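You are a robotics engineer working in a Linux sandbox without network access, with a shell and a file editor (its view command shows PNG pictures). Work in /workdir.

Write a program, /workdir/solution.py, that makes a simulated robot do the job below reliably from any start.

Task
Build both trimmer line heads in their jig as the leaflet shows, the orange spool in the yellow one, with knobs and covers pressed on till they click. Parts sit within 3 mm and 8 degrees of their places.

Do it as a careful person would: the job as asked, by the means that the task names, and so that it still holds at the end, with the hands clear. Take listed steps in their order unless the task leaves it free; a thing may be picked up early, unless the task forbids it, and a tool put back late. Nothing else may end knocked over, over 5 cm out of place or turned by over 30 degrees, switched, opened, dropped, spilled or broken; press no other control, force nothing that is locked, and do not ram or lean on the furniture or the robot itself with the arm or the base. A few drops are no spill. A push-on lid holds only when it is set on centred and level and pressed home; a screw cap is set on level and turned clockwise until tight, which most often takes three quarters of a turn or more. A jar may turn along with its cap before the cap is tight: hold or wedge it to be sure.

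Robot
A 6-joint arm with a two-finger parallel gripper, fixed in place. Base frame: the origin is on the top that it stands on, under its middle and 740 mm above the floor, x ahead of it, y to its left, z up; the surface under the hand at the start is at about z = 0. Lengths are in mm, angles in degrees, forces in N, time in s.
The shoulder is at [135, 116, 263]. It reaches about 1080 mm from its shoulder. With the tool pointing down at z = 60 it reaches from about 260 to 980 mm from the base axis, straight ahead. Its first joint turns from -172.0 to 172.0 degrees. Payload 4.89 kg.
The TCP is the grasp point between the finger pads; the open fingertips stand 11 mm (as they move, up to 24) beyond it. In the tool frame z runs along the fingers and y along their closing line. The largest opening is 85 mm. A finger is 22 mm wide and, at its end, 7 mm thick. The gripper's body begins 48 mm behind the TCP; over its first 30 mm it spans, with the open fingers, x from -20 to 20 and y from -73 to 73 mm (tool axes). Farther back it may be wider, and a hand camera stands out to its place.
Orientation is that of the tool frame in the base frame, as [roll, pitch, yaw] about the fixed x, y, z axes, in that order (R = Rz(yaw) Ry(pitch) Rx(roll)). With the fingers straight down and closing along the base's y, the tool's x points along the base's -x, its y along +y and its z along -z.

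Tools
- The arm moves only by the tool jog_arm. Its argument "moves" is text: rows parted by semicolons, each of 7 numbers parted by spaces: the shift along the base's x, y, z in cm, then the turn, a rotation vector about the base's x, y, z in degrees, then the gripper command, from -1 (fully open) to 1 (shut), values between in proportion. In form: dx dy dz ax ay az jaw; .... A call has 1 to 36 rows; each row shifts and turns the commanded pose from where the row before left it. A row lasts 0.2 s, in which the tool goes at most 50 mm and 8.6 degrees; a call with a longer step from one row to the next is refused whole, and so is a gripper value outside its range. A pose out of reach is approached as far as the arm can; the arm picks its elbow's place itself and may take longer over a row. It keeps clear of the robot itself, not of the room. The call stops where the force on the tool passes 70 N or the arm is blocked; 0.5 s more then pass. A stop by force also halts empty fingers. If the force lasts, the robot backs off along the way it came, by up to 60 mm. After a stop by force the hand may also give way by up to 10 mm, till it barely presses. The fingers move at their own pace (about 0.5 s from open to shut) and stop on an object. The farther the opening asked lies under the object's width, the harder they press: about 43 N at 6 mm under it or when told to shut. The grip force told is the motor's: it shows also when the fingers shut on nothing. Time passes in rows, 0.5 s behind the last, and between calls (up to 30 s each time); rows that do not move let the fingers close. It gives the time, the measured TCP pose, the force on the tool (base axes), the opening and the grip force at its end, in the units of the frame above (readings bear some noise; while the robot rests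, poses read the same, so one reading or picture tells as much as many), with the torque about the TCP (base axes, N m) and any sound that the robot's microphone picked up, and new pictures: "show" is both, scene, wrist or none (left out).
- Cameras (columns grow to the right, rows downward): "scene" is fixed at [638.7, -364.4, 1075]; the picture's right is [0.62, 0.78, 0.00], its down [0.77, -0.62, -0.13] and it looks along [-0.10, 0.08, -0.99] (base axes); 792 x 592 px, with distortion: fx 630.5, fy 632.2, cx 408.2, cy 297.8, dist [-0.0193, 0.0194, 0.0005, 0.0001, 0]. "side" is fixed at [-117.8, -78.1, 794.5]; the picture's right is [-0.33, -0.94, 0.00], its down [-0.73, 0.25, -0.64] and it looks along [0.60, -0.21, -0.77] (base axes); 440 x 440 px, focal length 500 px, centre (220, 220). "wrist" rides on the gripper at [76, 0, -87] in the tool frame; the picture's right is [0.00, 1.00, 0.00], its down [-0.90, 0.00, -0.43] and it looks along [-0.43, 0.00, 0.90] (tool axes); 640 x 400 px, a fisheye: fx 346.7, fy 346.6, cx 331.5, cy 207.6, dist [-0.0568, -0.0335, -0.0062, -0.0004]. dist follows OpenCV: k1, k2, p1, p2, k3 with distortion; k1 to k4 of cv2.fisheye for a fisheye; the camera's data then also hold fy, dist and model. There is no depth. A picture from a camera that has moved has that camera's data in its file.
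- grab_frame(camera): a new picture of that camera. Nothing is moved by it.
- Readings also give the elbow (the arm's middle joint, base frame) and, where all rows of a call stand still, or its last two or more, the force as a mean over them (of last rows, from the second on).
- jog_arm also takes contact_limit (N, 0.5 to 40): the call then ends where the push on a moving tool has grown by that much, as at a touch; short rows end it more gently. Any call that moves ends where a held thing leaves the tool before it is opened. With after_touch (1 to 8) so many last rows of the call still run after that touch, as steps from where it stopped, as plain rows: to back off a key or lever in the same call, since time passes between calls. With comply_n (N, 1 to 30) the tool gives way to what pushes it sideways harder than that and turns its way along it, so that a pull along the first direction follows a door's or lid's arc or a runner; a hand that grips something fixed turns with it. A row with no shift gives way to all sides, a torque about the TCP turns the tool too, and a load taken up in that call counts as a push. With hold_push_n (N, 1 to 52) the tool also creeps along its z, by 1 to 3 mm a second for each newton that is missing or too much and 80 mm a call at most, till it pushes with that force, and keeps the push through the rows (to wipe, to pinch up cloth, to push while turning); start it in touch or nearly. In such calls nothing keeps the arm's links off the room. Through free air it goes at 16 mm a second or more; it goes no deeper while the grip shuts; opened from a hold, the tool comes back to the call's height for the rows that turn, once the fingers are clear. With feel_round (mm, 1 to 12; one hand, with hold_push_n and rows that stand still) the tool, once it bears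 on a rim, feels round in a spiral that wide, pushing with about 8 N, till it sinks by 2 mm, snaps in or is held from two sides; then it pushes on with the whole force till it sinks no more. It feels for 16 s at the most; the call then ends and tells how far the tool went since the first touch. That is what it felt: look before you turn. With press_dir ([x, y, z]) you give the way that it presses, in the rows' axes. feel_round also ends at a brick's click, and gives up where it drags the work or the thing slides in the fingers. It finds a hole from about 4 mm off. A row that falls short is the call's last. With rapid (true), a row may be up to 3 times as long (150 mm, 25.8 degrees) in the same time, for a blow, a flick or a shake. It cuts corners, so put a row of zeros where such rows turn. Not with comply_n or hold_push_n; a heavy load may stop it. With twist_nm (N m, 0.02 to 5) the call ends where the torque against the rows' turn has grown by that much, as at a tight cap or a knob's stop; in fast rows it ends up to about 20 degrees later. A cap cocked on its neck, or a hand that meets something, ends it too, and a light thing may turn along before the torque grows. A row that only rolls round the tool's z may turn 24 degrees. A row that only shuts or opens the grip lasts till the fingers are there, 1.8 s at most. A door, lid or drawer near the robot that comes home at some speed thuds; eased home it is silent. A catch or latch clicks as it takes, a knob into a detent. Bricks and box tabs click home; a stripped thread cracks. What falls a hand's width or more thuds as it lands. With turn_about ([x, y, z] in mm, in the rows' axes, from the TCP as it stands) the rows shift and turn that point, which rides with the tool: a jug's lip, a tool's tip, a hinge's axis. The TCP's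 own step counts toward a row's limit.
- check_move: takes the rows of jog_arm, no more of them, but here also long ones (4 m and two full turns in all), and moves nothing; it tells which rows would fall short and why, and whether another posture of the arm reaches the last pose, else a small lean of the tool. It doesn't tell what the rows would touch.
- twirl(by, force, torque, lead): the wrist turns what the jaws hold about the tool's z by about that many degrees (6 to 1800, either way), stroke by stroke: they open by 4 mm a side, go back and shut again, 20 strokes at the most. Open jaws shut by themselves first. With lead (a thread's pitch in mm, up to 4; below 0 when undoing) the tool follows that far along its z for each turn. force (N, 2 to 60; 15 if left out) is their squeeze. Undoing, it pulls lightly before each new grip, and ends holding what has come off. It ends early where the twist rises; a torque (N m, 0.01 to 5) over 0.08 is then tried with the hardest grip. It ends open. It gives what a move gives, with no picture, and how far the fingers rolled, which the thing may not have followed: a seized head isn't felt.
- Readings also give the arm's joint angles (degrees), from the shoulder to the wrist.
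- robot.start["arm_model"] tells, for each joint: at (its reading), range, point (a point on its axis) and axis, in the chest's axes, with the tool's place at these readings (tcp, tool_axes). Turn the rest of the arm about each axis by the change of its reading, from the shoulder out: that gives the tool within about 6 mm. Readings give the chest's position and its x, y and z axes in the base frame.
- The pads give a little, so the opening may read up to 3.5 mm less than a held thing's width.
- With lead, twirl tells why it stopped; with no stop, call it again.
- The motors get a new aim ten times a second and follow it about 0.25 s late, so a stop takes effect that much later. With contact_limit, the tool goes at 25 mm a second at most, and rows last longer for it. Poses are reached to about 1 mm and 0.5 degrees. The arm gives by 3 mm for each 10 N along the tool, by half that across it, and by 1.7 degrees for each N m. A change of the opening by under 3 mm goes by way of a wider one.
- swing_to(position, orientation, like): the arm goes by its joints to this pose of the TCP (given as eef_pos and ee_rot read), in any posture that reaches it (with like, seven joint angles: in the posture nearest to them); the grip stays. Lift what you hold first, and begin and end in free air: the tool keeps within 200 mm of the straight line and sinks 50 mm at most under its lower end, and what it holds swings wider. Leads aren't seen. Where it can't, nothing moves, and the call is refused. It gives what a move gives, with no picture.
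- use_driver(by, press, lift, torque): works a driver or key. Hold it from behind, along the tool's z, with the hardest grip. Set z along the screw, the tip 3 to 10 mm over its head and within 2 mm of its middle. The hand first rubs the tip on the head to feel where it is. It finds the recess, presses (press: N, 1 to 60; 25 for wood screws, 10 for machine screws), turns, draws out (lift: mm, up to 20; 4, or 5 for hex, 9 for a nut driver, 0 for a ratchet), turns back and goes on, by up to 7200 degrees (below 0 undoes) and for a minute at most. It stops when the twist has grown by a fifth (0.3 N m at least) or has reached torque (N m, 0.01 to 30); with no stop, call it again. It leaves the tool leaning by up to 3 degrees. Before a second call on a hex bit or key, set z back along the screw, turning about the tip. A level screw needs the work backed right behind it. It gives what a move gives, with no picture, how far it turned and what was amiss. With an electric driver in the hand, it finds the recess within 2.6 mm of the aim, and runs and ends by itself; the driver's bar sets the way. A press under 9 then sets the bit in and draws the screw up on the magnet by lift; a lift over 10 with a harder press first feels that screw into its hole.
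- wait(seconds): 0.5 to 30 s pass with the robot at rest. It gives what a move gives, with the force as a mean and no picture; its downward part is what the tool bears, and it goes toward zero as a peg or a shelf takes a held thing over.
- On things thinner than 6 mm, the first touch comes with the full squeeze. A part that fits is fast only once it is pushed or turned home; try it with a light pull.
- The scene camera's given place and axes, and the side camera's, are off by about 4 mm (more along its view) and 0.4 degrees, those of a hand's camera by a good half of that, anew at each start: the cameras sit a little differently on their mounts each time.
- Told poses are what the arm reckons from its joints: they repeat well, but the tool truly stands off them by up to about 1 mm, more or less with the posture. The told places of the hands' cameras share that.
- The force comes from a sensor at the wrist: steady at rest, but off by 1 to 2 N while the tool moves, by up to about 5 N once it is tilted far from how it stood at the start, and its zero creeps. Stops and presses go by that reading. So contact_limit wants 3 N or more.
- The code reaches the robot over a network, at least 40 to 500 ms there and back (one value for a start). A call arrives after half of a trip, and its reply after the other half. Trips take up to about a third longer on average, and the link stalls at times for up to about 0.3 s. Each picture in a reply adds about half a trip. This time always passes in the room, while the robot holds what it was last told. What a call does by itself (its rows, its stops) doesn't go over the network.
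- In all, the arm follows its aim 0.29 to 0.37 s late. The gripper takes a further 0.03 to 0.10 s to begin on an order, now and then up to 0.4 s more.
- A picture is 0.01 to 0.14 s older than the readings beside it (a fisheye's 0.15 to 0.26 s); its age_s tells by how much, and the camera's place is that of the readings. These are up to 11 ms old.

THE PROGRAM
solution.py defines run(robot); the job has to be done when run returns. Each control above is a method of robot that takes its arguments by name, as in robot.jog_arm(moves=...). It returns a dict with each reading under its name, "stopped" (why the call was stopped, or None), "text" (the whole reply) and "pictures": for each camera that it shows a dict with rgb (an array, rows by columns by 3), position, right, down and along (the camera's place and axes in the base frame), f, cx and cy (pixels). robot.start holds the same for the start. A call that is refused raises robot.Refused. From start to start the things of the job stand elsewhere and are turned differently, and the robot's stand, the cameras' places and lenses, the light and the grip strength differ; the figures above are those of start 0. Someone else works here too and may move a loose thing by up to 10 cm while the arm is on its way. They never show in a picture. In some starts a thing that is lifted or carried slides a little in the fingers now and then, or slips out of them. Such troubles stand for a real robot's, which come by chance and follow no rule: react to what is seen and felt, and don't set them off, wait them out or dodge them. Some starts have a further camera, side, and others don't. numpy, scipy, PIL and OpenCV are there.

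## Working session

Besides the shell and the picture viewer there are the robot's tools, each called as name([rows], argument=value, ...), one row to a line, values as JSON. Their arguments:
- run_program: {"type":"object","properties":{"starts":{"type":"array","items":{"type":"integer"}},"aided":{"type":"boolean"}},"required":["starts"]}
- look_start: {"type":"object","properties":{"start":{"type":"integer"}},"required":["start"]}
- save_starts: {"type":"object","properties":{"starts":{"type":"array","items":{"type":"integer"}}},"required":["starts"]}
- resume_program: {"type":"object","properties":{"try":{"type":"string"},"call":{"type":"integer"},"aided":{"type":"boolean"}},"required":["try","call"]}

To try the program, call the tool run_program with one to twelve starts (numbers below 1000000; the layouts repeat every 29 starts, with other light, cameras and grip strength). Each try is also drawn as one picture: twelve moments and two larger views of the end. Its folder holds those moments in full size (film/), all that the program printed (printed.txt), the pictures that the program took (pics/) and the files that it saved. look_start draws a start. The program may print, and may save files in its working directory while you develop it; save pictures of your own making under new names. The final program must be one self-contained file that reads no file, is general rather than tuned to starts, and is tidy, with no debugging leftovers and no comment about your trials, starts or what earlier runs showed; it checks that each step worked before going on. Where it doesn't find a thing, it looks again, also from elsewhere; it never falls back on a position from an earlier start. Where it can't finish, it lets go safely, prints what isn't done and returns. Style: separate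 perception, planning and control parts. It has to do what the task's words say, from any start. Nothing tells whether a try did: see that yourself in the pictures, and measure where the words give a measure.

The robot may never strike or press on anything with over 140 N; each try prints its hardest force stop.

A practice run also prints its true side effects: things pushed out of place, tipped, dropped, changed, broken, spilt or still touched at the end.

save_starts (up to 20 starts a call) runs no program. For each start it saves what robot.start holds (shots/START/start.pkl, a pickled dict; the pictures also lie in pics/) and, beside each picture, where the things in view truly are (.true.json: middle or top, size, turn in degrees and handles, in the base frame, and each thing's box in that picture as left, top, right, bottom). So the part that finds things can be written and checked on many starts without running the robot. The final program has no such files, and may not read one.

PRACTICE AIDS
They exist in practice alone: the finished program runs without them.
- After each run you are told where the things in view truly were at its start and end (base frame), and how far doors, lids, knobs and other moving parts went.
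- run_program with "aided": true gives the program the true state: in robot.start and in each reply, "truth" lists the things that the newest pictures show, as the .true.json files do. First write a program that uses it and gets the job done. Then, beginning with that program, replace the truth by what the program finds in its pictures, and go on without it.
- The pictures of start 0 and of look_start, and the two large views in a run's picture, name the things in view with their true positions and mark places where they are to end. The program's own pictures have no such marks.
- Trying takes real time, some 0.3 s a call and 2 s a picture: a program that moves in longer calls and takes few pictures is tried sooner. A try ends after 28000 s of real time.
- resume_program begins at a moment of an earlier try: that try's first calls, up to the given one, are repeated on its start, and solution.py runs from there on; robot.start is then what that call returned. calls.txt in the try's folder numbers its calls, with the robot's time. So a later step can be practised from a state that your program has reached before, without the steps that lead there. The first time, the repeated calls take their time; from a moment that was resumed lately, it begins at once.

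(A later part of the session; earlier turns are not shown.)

```bash
cd /workdir; cat > dev/lint.py <<'E'
import ast, builtins, re, sys
src=open('/workdir/solution.py').read(); tree=ast.parse(src)
words=re.findall(r'[A-Za-z_][A-Za-z_0-9]*',src)
from collections import Counter
c=Counter(words)
for n in ast.walk(tree):
    if isinstance(n,(ast.FunctionDef,ast.ClassDef)) and c[n.name]<2: print('unused def',n.name)
top=set()
for n in tree.body:
    if isinstance(n,ast.Assign):
        for t in ast.walk(n):
            if isinstance(t,ast.Name) and isinstance(t.ctx,ast.Store):
                top.add(t.id)
                if c[t.id]<2: print('unused const',t.id)
    if isinstance(n,(ast.FunctionDef,ast.ClassDef)): top.add(n.name)
    if isinstance(n,(ast.Import,ast.ImportFrom)):
        for a in n.names:
            top.add(a.asname or a.name)
            if c[a.asname or a.name]<2: print('unused import',a.name)
def funcs(body):
    for n in body:
        if isinstance(n,ast.FunctionDef): yield n
        if isinstance(n,ast.ClassDef): yield from funcs(n.body)
for f in funcs(tree.body):
    st={x.id for x in ast.walk(f) if isinstance(x,ast.Name) and isinstance(x.ctx,ast.Store)}
    args={x.arg for x in ast.walk(f) if isinstance(x,ast.arg)}
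    st|={x.name for x in ast.walk(f) if isinstance(x,(ast.FunctionDef,ast.ExceptHandler)) and x is not f and x.name}
    ld={x.id for x in ast.walk(f) if isinstance(x,ast.Name) and isinstance(x.ctx,ast.Load)}
    for v in (st|args)-ld-{'_','self'}: print('unused in',f.name,v)
    for v in ld-st-args-top-set(dir(builtins)): print('UNDEFINED in',f.name,v)
attrs=Counter(x.attr for x in ast.walk(tree) if isinstance(x,ast.Attribute) and isinstance(x.ctx,ast.Load))
for x in ast.walk(tree):
    if isinstance(x,ast.Attribute) and isinstance(x.ctx,ast.Store) and attrs[x.attr]==0: print('attr never read',x.attr)
E
python3 dev/lint.py; grep -n -A2 -B2 "def has_slid" solution.py; grep -n "Kind(\|[ ]$" solution.py | head
```

```text
unused def run
1651-            load.pose = load.pose @ pose(turn=(0, 0, wrap(yaw_of(load.pose), 90)))
1652-
1653:    def has_slid(self, view):
1654-        """Whether the held part no longer sits in the hand as it did when it was gripped."""
1655-        found, score = held_pose(view, self.arm.load)
266:    Kind("housing", HOUSING, WHOLE_HOUSING, 49.0, 34.0, 12.0, 12.0, [(6.0, 13.0, POST)], 0.6, keyed=True),
267:    Kind("eyelet", EYELET, WHOLE_EYELET, 11.4, 16.5, 11.0, 4.0, [(11.4, 0.5, 16.0)], 0.55, keyed=True, reversible=True),
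268:    Kind("spring", SPRING, WHOLE_SPRING, 9.5, 16.0, 18.4, 3.5, [(9.3, 0.0, 16.0)], 0.47, reversible=True),
269:    Kind("spool", SPOOL, WHOLE_SPOOL, 29.5, 40.0, 20.0, 23.5, [(10.0, 24.0, 40.0), (29.5, 0.0, 21.0)], 0.48),
270:    Kind("knob", KNOB, WHOLE_KNOB, 17.5, 24.0, 33.0, 6.0, [(16.5, 0.0, 17.0)], 0.6),
271:    Kind("cover", COVER, WHOLE_COVER, 45.5, 19.0, 47.0, 8.5, [(23.7, 9.0, 17.7)], 0.57))}
```

run_program(starts=[140,141,142,143,144,145,146,147,148,149,150,151])

```text
start 140: the program ran to its end; ended at 577 s after 391 calls; force stops 0; side effects: none; picture: runs/028_start140/film.png
truly, at the start (base frame, mm): line eyelet middle [716.0, -278.0, 8.0], turned -90.0 degrees; line eyelet middle [861.0, -413.0, 8.0], turned 59.0 degrees; yellow housing middle [868.0, -296.0, 17.0], turned -178.0 degrees; coil spring middle [821.0, -157.0, 8.0], turned -15.0 degrees; orange line spool middle [824.0, -592.0, 20.0], turned 167.0 degrees; line eyelet middle [184.0, -344.0, 8.0], turned -130.0 degrees; line eyelet middle [251.0, -211.0, 8.0], turned -59.0 degrees; red housing middle [585.0, -141.0, 17.0], turned -17.0 degrees; coil spring middle [422.0, -175.0, 8.0], turned 90.0 degrees; green line spool middle [236.0, -558.0, 20.0], turned -76.0 degrees; bump knob middle [767.0, -42.0, 12.0], turned 18.0 degrees; yellow cover middle [638.0, -449.0, 10.0], turned -1.0 degrees; bump knob middle [489.0, -127.0, 12.0], turned 103.0 degrees; red cover middle [459.0, -436.0, 10.0], turned -76.0 degrees; line head leaflet middle [531.0, -618.0, 133.0], turned 179.0 degrees
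truly, at the end (base frame, mm): line eyelet middle [658.0, -300.0, 31.0], turned -180.0 degrees; line eyelet middle [579.0, -300.0, 31.0], turned 0.0 degrees; yellow housing middle [619.0, -300.0, 27.0], turned 180.0 degrees; coil spring middle [482.0, -299.0, 22.0], turned -60.0 degrees; orange line spool middle [619.0, -300.0, 38.0], turned 52.0 degrees; line eyelet middle [444.0, -300.0, 31.0], turned -180.0 degrees; line eyelet middle [522.0, -299.0, 31.0], turned 0.0 degrees; red housing middle [483.0, -300.0, 27.0], turned 0.0 degrees; coil spring middle [618.0, -300.0, 22.0], turned 105.0 degrees; green line spool middle [483.0, -299.0, 38.0], turned -84.0 degrees; bump knob middle [483.0, -299.0, 56.0], turned 17.0 degrees; yellow cover middle [619.0, -300.0, 49.0], turned -45.0 degrees; bump knob middle [619.0, -300.0, 56.0], turned 57.0 degrees; red cover middle [483.0, -300.0, 49.0], turned -120.0 degrees; line head leaflet middle [531.0, -618.0, 133.0], turned 179.0 degrees
Trying again with the spring of the yellow head: the spring does not sit in the fingers as it did.
Both heads are built.

start 141: the program ran to its end; ended at 694 s after 419 calls; force stops 1, the hardest at 70 N; side effects: none; picture: runs/028_start141/film.png
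truly, at the start (base frame, mm): line eyelet middle [437.0, 16.0, 8.0], turned 142.0 degrees; line eyelet middle [371.0, -139.0, 8.0], turned 150.0 degrees; yellow housing middle [153.0, -399.0, 17.0], turned -62.0 degrees; coil spring middle [492.0, -337.0, 8.0], turned -96.0 degrees; orange line spool middle [201.0, -135.0, 20.0], turned -173.0 degrees; line eyelet middle [262.0, -715.0, 8.0], turned -35.0 degrees; line eyelet middle [413.0, -637.0, 8.0], turned 76.0 degrees; red housing middle [127.0, -631.0, 17.0], turned -28.0 degrees; coil spring middle [263.0, -768.0, 8.0], turned -66.0 degrees; green line spool middle [464.0, -547.0, 20.0], turned -98.0 degrees; bump knob middle [172.0, -224.0, 12.0], turned 154.0 degrees; yellow cover middle [475.0, -77.0, 10.0], turned -96.0 degrees; bump knob middle [358.0, -581.0, 12.0], turned -122.0 degrees; red cover middle [429.0, -434.0, 10.0], turned 32.0 degrees; line head leaflet middle [626.0, -422.0, 133.0], turned -89.0 degrees
truly, at the end (base frame, mm): line eyelet middle [300.0, -457.0, 31.0], turned 90.0 degrees; line eyelet middle [299.0, -243.0, 31.0], turned 90.0 degrees; yellow housing middle [300.0, -282.0, 27.0], turned -90.0 degrees; coil spring middle [300.0, -282.0, 22.0], turned 174.0 degrees; orange line spool middle [300.0, -282.0, 38.0], turned 138.0 degrees; line eyelet middle [301.0, -379.0, 31.0], turned -90.0 degrees; line eyelet middle [300.0, -321.0, 31.0], turned 90.0 degrees; red housing middle [300.0, -418.0, 27.0], turned -90.0 degrees; coil spring middle [300.0, -418.0, 22.0], turned -66.0 degrees; green line spool middle [300.0, -418.0, 38.0], turned -47.0 degrees; bump knob middle [300.0, -282.0, 56.0], turned 79.0 degrees; yellow cover middle [300.0, -282.0, 49.0], turned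 -45.0 degrees; bump knob middle [300.0, -418.0, 56.0], turned 155.0 degrees; red cover middle [300.0, -418.0, 49.0], turned 120.0 degrees; line head leaflet middle [626.0, -422.0, 133.0], turned -89.0 degrees
Trying again with the eyelet of the red head: the eyelet has slipped out.
Trying again with the orange spool of the yellow head: the orange spool does not sit in the fingers as it did.
Trying again with the knob of the red head: the knob is not where it was seen.
Both heads are built.

start 142: the program ran to its end; ended at 714 s after 451 calls; force stops 0; side effects: none; picture: runs/028_start142/film.png
truly, at the start (base frame, mm): line eyelet middle [724.0, -146.0, 8.0], turned -22.0 degrees; line eyelet middle [821.0, -328.0, 8.0], turned 85.0 degrees; yellow housing middle [778.0, -251.0, 17.0], turned 174.0 degrees; coil spring middle [833.0, -124.0, 8.0], turned 144.0 degrees; orange line spool middle [761.0, -387.0, 20.0], turned 168.0 degrees; line eyelet middle [361.0, -352.0, 8.0], turned -57.0 degrees; line eyelet middle [361.0, -425.0, 8.0], turned -20.0 degrees; red housing middle [327.0, -83.0, 17.0], turned -108.0 degrees; coil spring middle [320.0, -234.0, 8.0], turned 4.0 degrees; green line spool middle [543.0, -142.0, 20.0], turned -7.0 degrees; bump knob middle [962.0, -329.0, 12.0], turned 31.0 degrees; yellow cover middle [601.0, -436.0, 10.0], turned -91.0 degrees; bump knob middle [246.0, -444.0, 12.0], turned 91.0 degrees; red cover middle [452.0, -442.0, 10.0], turned -170.0 degrees
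truly, at the end (base frame, mm): line eyelet middle [443.0, -299.0, 31.0], turned -1.0 degrees; line eyelet middle [658.0, -300.0, 31.0], turned 0.0 degrees; yellow housing middle [619.0, -300.0, 27.0], turned 180.0 degrees; coil spring middle [619.0, -300.0, 22.0], turned 144.0 degrees; orange line spool middle [619.0, -300.0, 38.0], turned 124.0 degrees; line eyelet middle [580.0, -299.0, 31.0], turned 0.0 degrees; line eyelet middle [522.0, -300.0, 31.0], turned -1.0 degrees; red housing middle [482.0, -300.0, 27.0], turned 180.0 degrees; coil spring middle [483.0, -300.0, 22.0], turned -40.0 degrees; green line spool middle [482.0, -300.0, 38.0], turned -151.0 degrees; bump knob middle [619.0, -300.0, 56.0], turned -89.0 degrees; yellow cover middle [619.0, -300.0, 49.0], turned -10.0 degrees; bump knob middle [482.0, -300.0, 56.0], turned 89.0 degrees; red cover middle [482.0, -300.0, 49.0], turned 142.0 degrees; line head leaflet middle [512.0, -620.0, 133.0], turned -178.0 degrees
Trying again with the eyelet of the red head: the eyelet does not sit in the fingers as it did.
Trying again with the orange spool of the yellow head: the orange spool is not where it was seen.
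Trying again with the orange spool of the yellow head: the orange spool does not sit in the fingers as it did.
Trying again with the green spool of the red head: the green spool has slipped out.
Both heads are built.

start 143: the program ran to its end; ended at 663 s after 420 calls; force stops 0; side effects: none; picture: runs/028_start143/film.png
truly, at the start (base frame, mm): line eyelet middle [963.0, -187.0, 8.0], turned 168.0 degrees; line eyelet middle [853.0, -300.0, 8.0], turned 65.0 degrees; yellow housing middle [839.0, -526.0, 17.0], turned -4.0 degrees; coil spring middle [861.0, -220.0, 8.0], turned 79.0 degrees; orange line spool middle [780.0, -339.0, 20.0], turned 124.0 degrees; line eyelet middle [239.0, -324.0, 8.0], turned -146.0 degrees; line eyelet middle [368.0, -139.0, 8.0], turned 152.0 degrees; red housing middle [261.0, -123.0, 17.0], turned 178.0 degrees; coil spring middle [208.0, -383.0, 8.0], turned -3.0 degrees; green line spool middle [377.0, -278.0, 20.0], turned 78.0 degrees; bump knob middle [747.0, -95.0, 12.0], turned -25.0 degrees; yellow cover middle [651.0, -427.0, 10.0], turned -19.0 degrees; bump knob middle [154.0, -308.0, 12.0], turned -150.0 degrees; red cover middle [428.0, -440.0, 10.0], turned 173.0 degrees; line head leaflet middle [495.0, -618.0, 133.0], turned 179.0 degrees
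truly, at the end (base frame, mm): line eyelet middle [444.0, -300.0, 31.0], turned 180.0 degrees; line eyelet middle [658.0, -300.0, 31.0], turned 0.0 degrees; yellow housing middle [618.0, -299.0, 27.0], turned 0.0 degrees; coil spring middle [618.0, -299.0, 22.0], turned 35.0 degrees; orange line spool middle [618.0, -300.0, 38.0], turned 75.0 degrees; line eyelet middle [522.0, -301.0, 31.0], turned 180.0 degrees; line eyelet middle [579.0, -299.0, 31.0], turned 180.0 degrees; red housing middle [483.0, -300.0, 27.0], turned 180.0 degrees; coil spring middle [482.0, -300.0, 22.0], turned -48.0 degrees; green line spool middle [482.0, -300.0, 38.0], turned 77.0 degrees; bump knob middle [618.0, -300.0, 56.0], turned -70.0 degrees; yellow cover middle [618.0, -299.0, 49.0], turned 65.0 degrees; bump knob middle [482.0, -300.0, 56.0], turned 45.0 degrees; red cover middle [483.0, -300.0, 49.0], turned 127.0 degrees; line head leaflet middle [495.0, -618.0, 133.0], turned 179.0 degrees
Trying again with the eyelet of the yellow head: the eyelet has moved.
Trying again with the knob of the red head: the knob has slipped out.
Both heads are built.

start 144: the program ran to its end; ended at 641 s after 406 calls; force stops 0; side effects: none; picture: runs/028_start144/film.png
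truly, at the start (base frame, mm): line eyelet middle [693.0, -470.0, 8.0], turned -66.0 degrees; line eyelet middle [759.0, -593.0, 8.0], turned 26.0 degrees; yellow housing middle [688.0, -204.0, 17.0], turned -127.0 degrees; coil spring middle [504.0, -387.0, 8.0], turned -151.0 degrees; orange line spool middle [914.0, -306.0, 20.0], turned 98.0 degrees; line eyelet middle [322.0, -385.0, 8.0], turned -88.0 degrees; line eyelet middle [270.0, -407.0, 8.0], turned 133.0 degrees; red housing middle [505.0, -128.0, 17.0], turned 67.0 degrees; coil spring middle [238.0, -178.0, 8.0], turned -19.0 degrees; green line spool middle [292.0, -299.0, 20.0], turned -142.0 degrees; bump knob middle [755.0, -436.0, 12.0], turned -86.0 degrees; yellow cover middle [595.0, -451.0, 10.0], turned -180.0 degrees; bump knob middle [368.0, -207.0, 12.0], turned -160.0 degrees; red cover middle [401.0, -454.0, 10.0], turned 174.0 degrees
truly, at the end (base frame, mm): line eyelet middle [608.0, -300.0, 31.0], turned 1.0 degrees; line eyelet middle [393.0, -300.0, 31.0], turned 0.0 degrees; yellow housing middle [569.0, -300.0, 27.0], turned 180.0 degrees; coil spring middle [569.0, -300.0, 22.0], turned -166.0 degrees; orange line spool middle [569.0, -300.0, 38.0], turned 5.0 degrees; line eyelet middle [530.0, -300.0, 31.0], turned 0.0 degrees; line eyelet middle [471.0, -299.0, 31.0], turned -180.0 degrees; red housing middle [432.0, -300.0, 27.0], turned 0.0 degrees; coil spring middle [432.0, -301.0, 22.0], turned -67.0 degrees; green line spool middle [432.0, -300.0, 38.0], turned -178.0 degrees; bump knob middle [569.0, -300.0, 56.0], turned -131.0 degrees; yellow cover middle [569.0, -300.0, 49.0], turned 129.0 degrees; bump knob middle [432.0, -300.0, 56.0], turned 89.0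 degrees; red cover middle [432.0, -300.0, 49.0], turned 127.0 degrees; line head leaflet middle [486.0, -620.0, 133.0], turned -179.0 degrees
Trying again with the red housing of the red head: the red housing is not where it was seen.
Both heads are built.

start 145: the program ran to its end; ended at 0 s after 0 calls; force stops 0; side effects: none; picture: runs/028_start145/film.png
truly, at the start (base frame, mm): line eyelet middle [576.0, -120.0, 8.0], turned 86.0 degrees; line eyelet middle [725.0, -218.0, 8.0], turned -117.0 degrees; yellow housing middle [875.0, -312.0, 17.0], turned -168.0 degrees; coil spring middle [699.0, -268.0, 8.0], turned 117.0 degrees; orange line spool middle [474.0, -86.0, 20.0], turned -105.0 degrees; line eyelet middle [383.0, -90.0, 8.0], turned 94.0 degrees; line eyelet middle [291.0, -318.0, 8.0], turned 54.0 degrees; red housing middle [351.0, -4.0, 17.0], turned -67.0 degrees; coil spring middle [203.0, -310.0, 8.0], turned -123.0 degrees; green line spool middle [289.0, -228.0, 20.0], turned 178.0 degrees; bump knob middle [650.0, -61.0, 12.0], turned -64.0 degrees; yellow cover middle [675.0, -398.0, 10.0], turned -80.0 degrees; bump knob middle [252.0, -363.0, 12.0], turned -90.0 degrees; red cover middle [532.0, -375.0, 10.0], turned -50.0 degrees; line head leaflet middle [383.0, -563.0, 133.0], turned -178.0 degrees
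truly, at the end (base frame, mm): line eyelet middle [576.0, -120.0, 8.0], turned 86.0 degrees; line eyelet middle [725.0, -218.0, 8.0], turned -117.0 degrees; yellow housing middle [875.0, -312.0, 17.0], turned -168.0 degrees; coil spring middle [699.0, -268.0, 8.0], turned 117.0 degrees; orange line spool middle [474.0, -86.0, 20.0], turned -105.0 degrees; line eyelet middle [383.0, -90.0, 8.0], turned 94.0 degrees; line eyelet middle [291.0, -318.0, 8.0], turned 54.0 degrees; red housing middle [351.0, -4.0, 17.0], turned -67.0 degrees; coil spring middle [203.0, -310.0, 8.0], turned -123.0 degrees; green line spool middle [289.0, -228.0, 20.0], turned 178.0 degrees; bump knob middle [650.0, -61.0, 12.0], turned -64.0 degrees; yellow cover middle [675.0, -398.0, 10.0], turned -80.0 degrees; bump knob middle [252.0, -363.0, 12.0], turned -90.0 degrees; red cover middle [532.0, -375.0, 10.0], turned -50.0 degrees; line head leaflet middle [383.0, -563.0, 133.0], turned -178.0 degrees
Stopped: there is no clear way for the arm.
Not done: yellow housing of the yellow head; red housing of the red head; eyelet of the yellow head; eyelet of the yellow head; eyelet of the red head; eyelet of the red head; spring of the yellow head; spring of the red head; orange spool of the yellow head; green spool of the red head; knob of the yellow head; knob of the red head; yellow cover of the yellow head; red cover of the red head.

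start 146: the program ran to its end; ended at 873 s after 447 calls; force stops 0; side effects: none; picture: runs/028_start146/film.png
truly, at the start (base frame, mm): line eyelet middle [851.0, -398.0, 8.0], turned 63.0 degrees; line eyelet middle [605.0, -443.0, 8.0], turned 179.0 degrees; yellow housing middle [681.0, -136.0, 17.0], turned -15.0 degrees; coil spring middle [722.0, -403.0, 8.0], turned 22.0 degrees; orange line spool middle [774.0, -282.0, 20.0], turned -83.0 degrees; line eyelet middle [162.0, -350.0, 8.0], turned -65.0 degrees; line eyelet middle [346.0, -352.0, 8.0], turned 152.0 degrees; red housing middle [373.0, -151.0, 17.0], turned -154.0 degrees; coil spring middle [369.0, -258.0, 8.0], turned -71.0 degrees; green line spool middle [272.0, -370.0, 20.0], turned 108.0 degrees; bump knob middle [861.0, -501.0, 12.0], turned 47.0 degrees; yellow cover middle [516.0, -120.0, 10.0], turned -128.0 degrees; bump knob middle [255.0, -540.0, 12.0], turned 172.0 degrees; red cover middle [464.0, -429.0, 10.0], turned 116.0 degrees; line head leaflet middle [537.0, -604.0, 133.0], turned -180.0 degrees
truly, at the end (base frame, mm): line eyelet middle [522.0, -300.0, 31.0], turned 0.0 degrees; line eyelet middle [658.0, -300.0, 31.0], turned 180.0 degrees; yellow housing middle [619.0, -300.0, 27.0], turned 0.0 degrees; coil spring middle [619.0, -299.0, 22.0], turned 110.0 degrees; orange line spool middle [619.0, -300.0, 38.0], turned -127.0 degrees; line eyelet middle [444.0, -300.0, 31.0], turned 0.0 degrees; line eyelet middle [580.0, -300.0, 31.0], turned 180.0 degrees; red housing middle [483.0, -300.0, 27.0], turned 180.0 degrees; coil spring middle [482.0, -301.0, 22.0], turned -40.0 degrees; green line spool middle [483.0, -300.0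, 38.0], turned 60.0 degrees; bump knob middle [619.0, -300.0, 56.0], turned 32.0 degrees; yellow cover middle [619.0, -300.0, 49.0], turned -177.0 degrees; bump knob middle [483.0, -300.0, 56.0], turned 156.0 degrees; red cover middle [483.0, -300.0, 49.0], turned -156.0 degrees; line head leaflet middle [537.0, -604.0, 133.0], turned -180.0 degrees
Trying again with the yellow cover of the yellow head: the yellow cover has moved.
Trying again with the red cover of the red head: the fingers did not get hold of the red cover.
Trying again with the red cover of the red head: the fingers did not get hold of the red cover.
Both heads are built.

start 147: the program ran to its end; ended at 625 s after 402 calls; force stops 0; side effects: none; picture: runs/028_start147/film.png
truly, at the start (base frame, mm): line eyelet middle [869.0, -376.0, 8.0], turned 93.0 degrees; line eyelet middle [772.0, -319.0, 8.0], turned 115.0 degrees; yellow housing middle [484.0, -176.0, 17.0], turned 84.0 degrees; coil spring middle [877.0, -205.0, 8.0], turned 9.0 degrees; orange line spool middle [766.0, -413.0, 20.0], turned 12.0 degrees; line eyelet middle [321.0, -228.0, 8.0], turned -56.0 degrees; line eyelet middle [366.0, -213.0, 8.0], turned 16.0 degrees; red housing middle [219.0, -145.0, 17.0], turned -87.0 degrees; coil spring middle [320.0, -269.0, 8.0], turned 115.0 degrees; green line spool middle [352.0, -357.0, 20.0], turned -152.0 degrees; bump knob middle [516.0, -423.0, 12.0], turned 114.0 degrees; yellow cover middle [620.0, -443.0, 10.0], turned -174.0 degrees; bump knob middle [367.0, -472.0, 12.0], turned 161.0 degrees; red cover middle [220.0, -457.0, 10.0], turned 170.0 degrees
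truly, at the end (base frame, mm): line eyelet middle [444.0, -300.0, 31.0], turned 179.0 degrees; line eyelet middle [658.0, -300.0, 31.0], turned -180.0 degrees; yellow housing middle [618.0, -300.0, 27.0], turned 0.0 degrees; coil spring middle [482.0, -300.0, 22.0], turned 9.0 degrees; orange line spool middle [619.0, -300.0, 38.0], turned -37.0 degrees; line eyelet middle [522.0, -301.0, 31.0], turned 0.0 degrees; line eyelet middle [579.0, -300.0, 31.0], turned 0.0 degrees; red housing middle [482.0, -300.0, 27.0], turned 0.0 degrees; coil spring middle [619.0, -300.0, 22.0], turned 39.0 degrees; green line spool middle [483.0, -300.0, 38.0], turned 167.0 degrees; bump knob middle [619.0, -300.0, 56.0], turned 174.0 degrees; yellow cover middle [618.0, -300.0, 49.0], turned 143.0 degrees; bump knob middle [483.0, -300.0, 56.0], turned 100.0 degrees; red cover middle [482.0, -300.0, 49.0], turned 125.0 degrees; line head leaflet middle [562.0, -617.0, 133.0], turned -180.0 degrees
Trying again with the yellow housing of the yellow head: the yellow housing does not sit in the fingers as it did.
Both heads are built.

start 148: the program ran to its end; ended at 610 s after 400 calls; force stops 0; side effects: none; picture: runs/028_start148/film.png
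truly, at the start (base frame, mm): line eyelet middle [642.0, -182.0, 8.0], turned 14.0 degrees; line eyelet middle [558.0, -187.0, 8.0], turned -14.0 degrees; yellow housing middle [758.0, -56.0, 17.0], turned -67.0 degrees; coil spring middle [822.0, -321.0, 8.0], turned 6.0 degrees; orange line spool middle [915.0, -240.0, 20.0], turned 31.0 degrees; line eyelet middle [249.0, -191.0, 8.0], turned 39.0 degrees; line eyelet middle [156.0, -338.0, 8.0], turned -166.0 degrees; red housing middle [355.0, -284.0, 17.0], turned -144.0 degrees; coil spring middle [218.0, -301.0, 8.0], turned 2.0 degrees; green line spool middle [466.0, -144.0, 20.0], turned 57.0 degrees; bump knob middle [901.0, -473.0, 12.0], turned 39.0 degrees; yellow cover middle [762.0, -418.0, 10.0], turned 24.0 degrees; bump knob middle [262.0, -473.0, 12.0], turned -102.0 degrees; red cover middle [422.0, -438.0, 10.0], turned -156.0 degrees; line head leaflet middle [547.0, -629.0, 133.0], turned -179.0 degrees
truly, at the end (base frame, mm): line eyelet middle [658.0, -301.0, 31.0], turned -1.0 degrees; line eyelet middle [579.0, -300.0, 31.0], turned 0.0 degrees; yellow housing middle [618.0, -300.0, 27.0], turned 0.0 degrees; coil spring middle [619.0, -300.0, 22.0], turned -39.0 degrees; orange line spool middle [619.0, -301.0, 38.0], turned 18.0 degrees; line eyelet middle [522.0, -300.0, 31.0], turned 0.0 degrees; line eyelet middle [444.0, -300.0, 31.0], turned -180.0 degrees; red housing middle [483.0, -300.0, 27.0], turned 180.0 degrees; coil spring middle [483.0, -300.0, 22.0], turned 2.0 degrees; green line spool middle [483.0, -301.0, 38.0], turned 20.0 degrees; bump knob middle [619.0, -301.0, 56.0], turned -127.0 degrees; yellow cover middle [618.0, -300.0, 49.0], turned -25.0 degrees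; bump knob middle [483.0, -301.0, 56.0], turned -104.0 degrees; red cover middle [483.0, -300.0, 49.0], turned 158.0 degrees; line head leaflet middle [547.0, -629.0, 133.0], turned -179.0 degrees
Trying again with the eyelet of the red head: the eyelet has moved.
Trying again with the knob of the yellow head: the knob has slipped out.
Both heads are built.

start 149: the program ran to its end; ended at 563 s after 374 calls; force stops 0; side effects: none; picture: runs/028_start149/film.png
truly, at the start (base frame, mm): line eyelet middle [125.0, -586.0, 8.0], turned 167.0 degrees; line eyelet middle [31.0, -475.0, 8.0], turned 172.0 degrees; yellow housing middle [324.0, -181.0, 17.0], turned -81.0 degrees; coil spring middle [356.0, -487.0, 8.0], turned 91.0 degrees; orange line spool middle [127.0, -240.0, 20.0], turned 17.0 degrees; line eyelet middle [233.0, -683.0, 8.0], turned -9.0 degrees; line eyelet middle [255.0, -736.0, 8.0], turned -10.0 degrees; red housing middle [427.0, -832.0, 17.0], turned 67.0 degrees; coil spring middle [172.0, -685.0, 8.0], turned -107.0 degrees; green line spool middle [136.0, -791.0, 20.0], turned 135.0 degrees; bump knob middle [455.0, -217.0, 12.0], turned 144.0 degrees; yellow cover middle [352.0, -319.0, 10.0], turned 60.0 degrees; bump knob middle [388.0, -710.0, 12.0], turned -64.0 degrees; red cover middle [391.0, -585.0, 10.0], turned -81.0 degrees
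truly, at the end (base frame, mm): line eyelet middle [250.0, -393.0, 31.0], turned 90.0 degrees; line eyelet middle [251.0, -471.0, 31.0], turned 90.0 degrees; yellow housing middle [250.0, -432.0, 27.0], turned -90.0 degrees; coil spring middle [250.0, -432.0, 22.0], turned -180.0 degrees; orange line spool middle [250.0, -433.0, 38.0], turned 35.0 degrees; line eyelet middle [250.0, -529.0, 31.0], turned -90.0 degrees; line eyelet middle [250.0, -607.0, 31.0], turned -89.0 degrees; red housing middle [250.0, -568.0, 27.0], turned 90.0 degrees; coil spring middle [250.0, -567.0, 22.0], turned -62.0 degrees; green line spool middle [250.0, -568.0, 38.0], turned -138.0 degrees; bump knob middle [250.0, -433.0, 56.0], turned 146.0 degrees; yellow cover middle [250.0, -432.0, 49.0], turned -38.0 degrees; bump knob middle [250.0, -568.0, 56.0], turned 160.0 degrees; red cover middle [250.0, -568.0, 49.0], turned -172.0 degrees; line head leaflet middle [566.0, -513.0, 133.0], turned -88.0 degrees
Both heads are built.

start 150: the program ran to its end; ended at 615 s after 382 calls; force stops 0; side effects: none; picture: runs/028_start150/film.png
truly, at the start (base frame, mm): line eyelet middle [760.0, -120.0, 8.0], turned -53.0 degrees; line eyelet middle [656.0, -66.0, 8.0], turned -86.0 degrees; yellow housing middle [754.0, -211.0, 17.0], turned 14.0 degrees; coil spring middle [907.0, -136.0, 8.0], turned -33.0 degrees; orange line spool middle [559.0, 28.0, 20.0], turned 16.0 degrees; line eyelet middle [337.0, -324.0, 8.0], turned -71.0 degrees; line eyelet middle [276.0, -262.0, 8.0], turned 165.0 degrees; red housing middle [202.0, -74.0, 17.0], turned -136.0 degrees; coil spring middle [449.0, -326.0, 8.0], turned 69.0 degrees; green line spool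 middle [458.0, -86.0, 20.0], turned 55.0 degrees; bump knob middle [824.0, -376.0, 12.0], turned -71.0 degrees; yellow cover middle [600.0, -318.0, 10.0], turned 36.0 degrees; bump knob middle [214.0, -242.0, 12.0], turned 117.0 degrees; red cover middle [137.0, -360.0, 10.0], turned 111.0 degrees; line head leaflet middle [476.0, -510.0, 133.0], turned -176.0 degrees
truly, at the end (base frame, mm): line eyelet middle [393.0, -200.0, 31.0], turned 0.0 degrees; line eyelet middle [608.0, -200.0, 31.0], turned 0.0 degrees; yellow housing middle [568.0, -200.0, 27.0], turned 0.0 degrees; coil spring middle [432.0, -200.0, 22.0], turned -36.0 degrees; orange line spool middle [569.0, -200.0, 38.0], turned -27.0 degrees; line eyelet middle [471.0, -200.0, 31.0], turned 0.0 degrees; line eyelet middle [529.0, -200.0, 31.0], turned 180.0 degrees; red housing middle [432.0, -200.0, 27.0], turned 180.0 degrees; coil spring middle [568.0, -200.0, 22.0], turned -22.0 degrees; green line spool middle [432.0, -200.0, 38.0], turned -31.0 degrees; bump knob middle [569.0, -200.0, 56.0], turned -71.0 degrees; yellow cover middle [568.0, -200.0, 49.0], turned 116.0 degrees; bump knob middle [432.0, -200.0, 56.0], turned -153.0 degrees; red cover middle [432.0, -200.0, 49.0], turned 33.0 degrees; line head leaflet middle [476.0, -510.0, 133.0], turned -176.0 degrees
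Both heads are built.

start 151: the program ran to its end; ended at 546 s after 374 calls; force stops 0; side effects: none; picture: runs/028_start151/film.png
truly, at the start (base frame, mm): line eyelet middle [802.0, -472.0, 8.0], turned -143.0 degrees; line eyelet middle [655.0, -284.0, 8.0], turned -87.0 degrees; yellow housing middle [540.0, -143.0, 17.0], turned -106.0 degrees; coil spring middle [656.0, -390.0, 8.0], turned -24.0 degrees; orange line spool middle [727.0, -342.0, 20.0], turned -34.0 degrees; line eyelet middle [182.0, -518.0, 8.0], turned 30.0 degrees; line eyelet middle [166.0, -428.0, 8.0], turned -114.0 degrees; red housing middle [126.0, -300.0, 17.0], turned 19.0 degrees; coil spring middle [274.0, -306.0, 8.0], turned -140.0 degrees; green line spool middle [368.0, -79.0, 20.0], turned 21.0 degrees; bump knob middle [708.0, -484.0, 12.0], turned 81.0 degrees; yellow cover middle [486.0, -422.0, 10.0], turned 26.0 degrees; bump knob middle [253.0, -426.0, 12.0], turned 96.0 degrees; red cover middle [348.0, -449.0, 10.0], turned -178.0 degrees
truly, at the end (base frame, mm): line eyelet middle [344.0, -300.0, 31.0], turned -180.0 degrees; line eyelet middle [558.0, -301.0, 31.0], turned 0.0 degrees; yellow housing middle [518.0, -300.0, 27.0], turned -180.0 degrees; coil spring middle [519.0, -300.0, 22.0], turned -69.0 degrees; orange line spool middle [519.0, -301.0, 38.0], turned -80.0 degrees; line eyelet middle [422.0, -300.0, 31.0], turned 0.0 degrees; line eyelet middle [479.0, -300.0, 31.0], turned 180.0 degrees; red housing middle [383.0, -300.0, 27.0], turned 0.0 degrees; coil spring middle [383.0, -300.0, 22.0], turned -142.0 degrees; green line spool middle [383.0, -300.0, 38.0], turned -58.0 degrees; bump knob middle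 [519.0, -301.0, 56.0], turned 50.0 degrees; yellow cover middle [518.0, -300.0, 49.0], turned -60.0 degrees; bump knob middle [383.0, -300.0, 56.0], turned 126.0 degrees; red cover middle [383.0, -300.0, 49.0], turned 92.0 degrees; line head leaflet middle [450.0, -604.0, 133.0], turned -180.0 degrees
Trying again with the red housing of the red head: the red housing does not sit in the fingers as it did.
Both heads are built.
```

```bash
cd /workdir; ls runs/028_start145 runs/028_start145/* runs/028_start141 | head -60; grep -n -i "stop\|force" runs/028_start141/calls.txt | head; sed -n 1,5p runs/028_start141/calls.txt | cut -c1-300
```

```text
runs/028_start145/film.png
runs/028_start145/printed.txt
runs/028_start145/solution.py

runs/028_start141:
calls.txt
film
film.png
pics
printed.txt
solution.py

runs/028_start145:
film
film.png
pics
printed.txt
solution.py

runs/028_start145/film:
00_0s.png
01_0s.png
02_0s.png
03_0s.png
04_0s.png
05_0s.png
06_0s.png
07_0s.png
08_0s.png
09_0s.png
10_0s.png
11_0s.png

runs/028_start145/pics:
000_scene.json
000_scene.png
000_side.json
000_side.png
000_wrist.json
000_wrist.png
1 7.5 s jog_arm
2 8.6 s jog_arm
3 12.7 s jog_arm
4 13.8 s jog_arm
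5 16.2 s jog_arm
```

save_starts(starts=[145])

```text
shots/145: start.pkl, pics/000_scene.true.json, pics/000_wrist.true.json, pics/000_side.true.json
```

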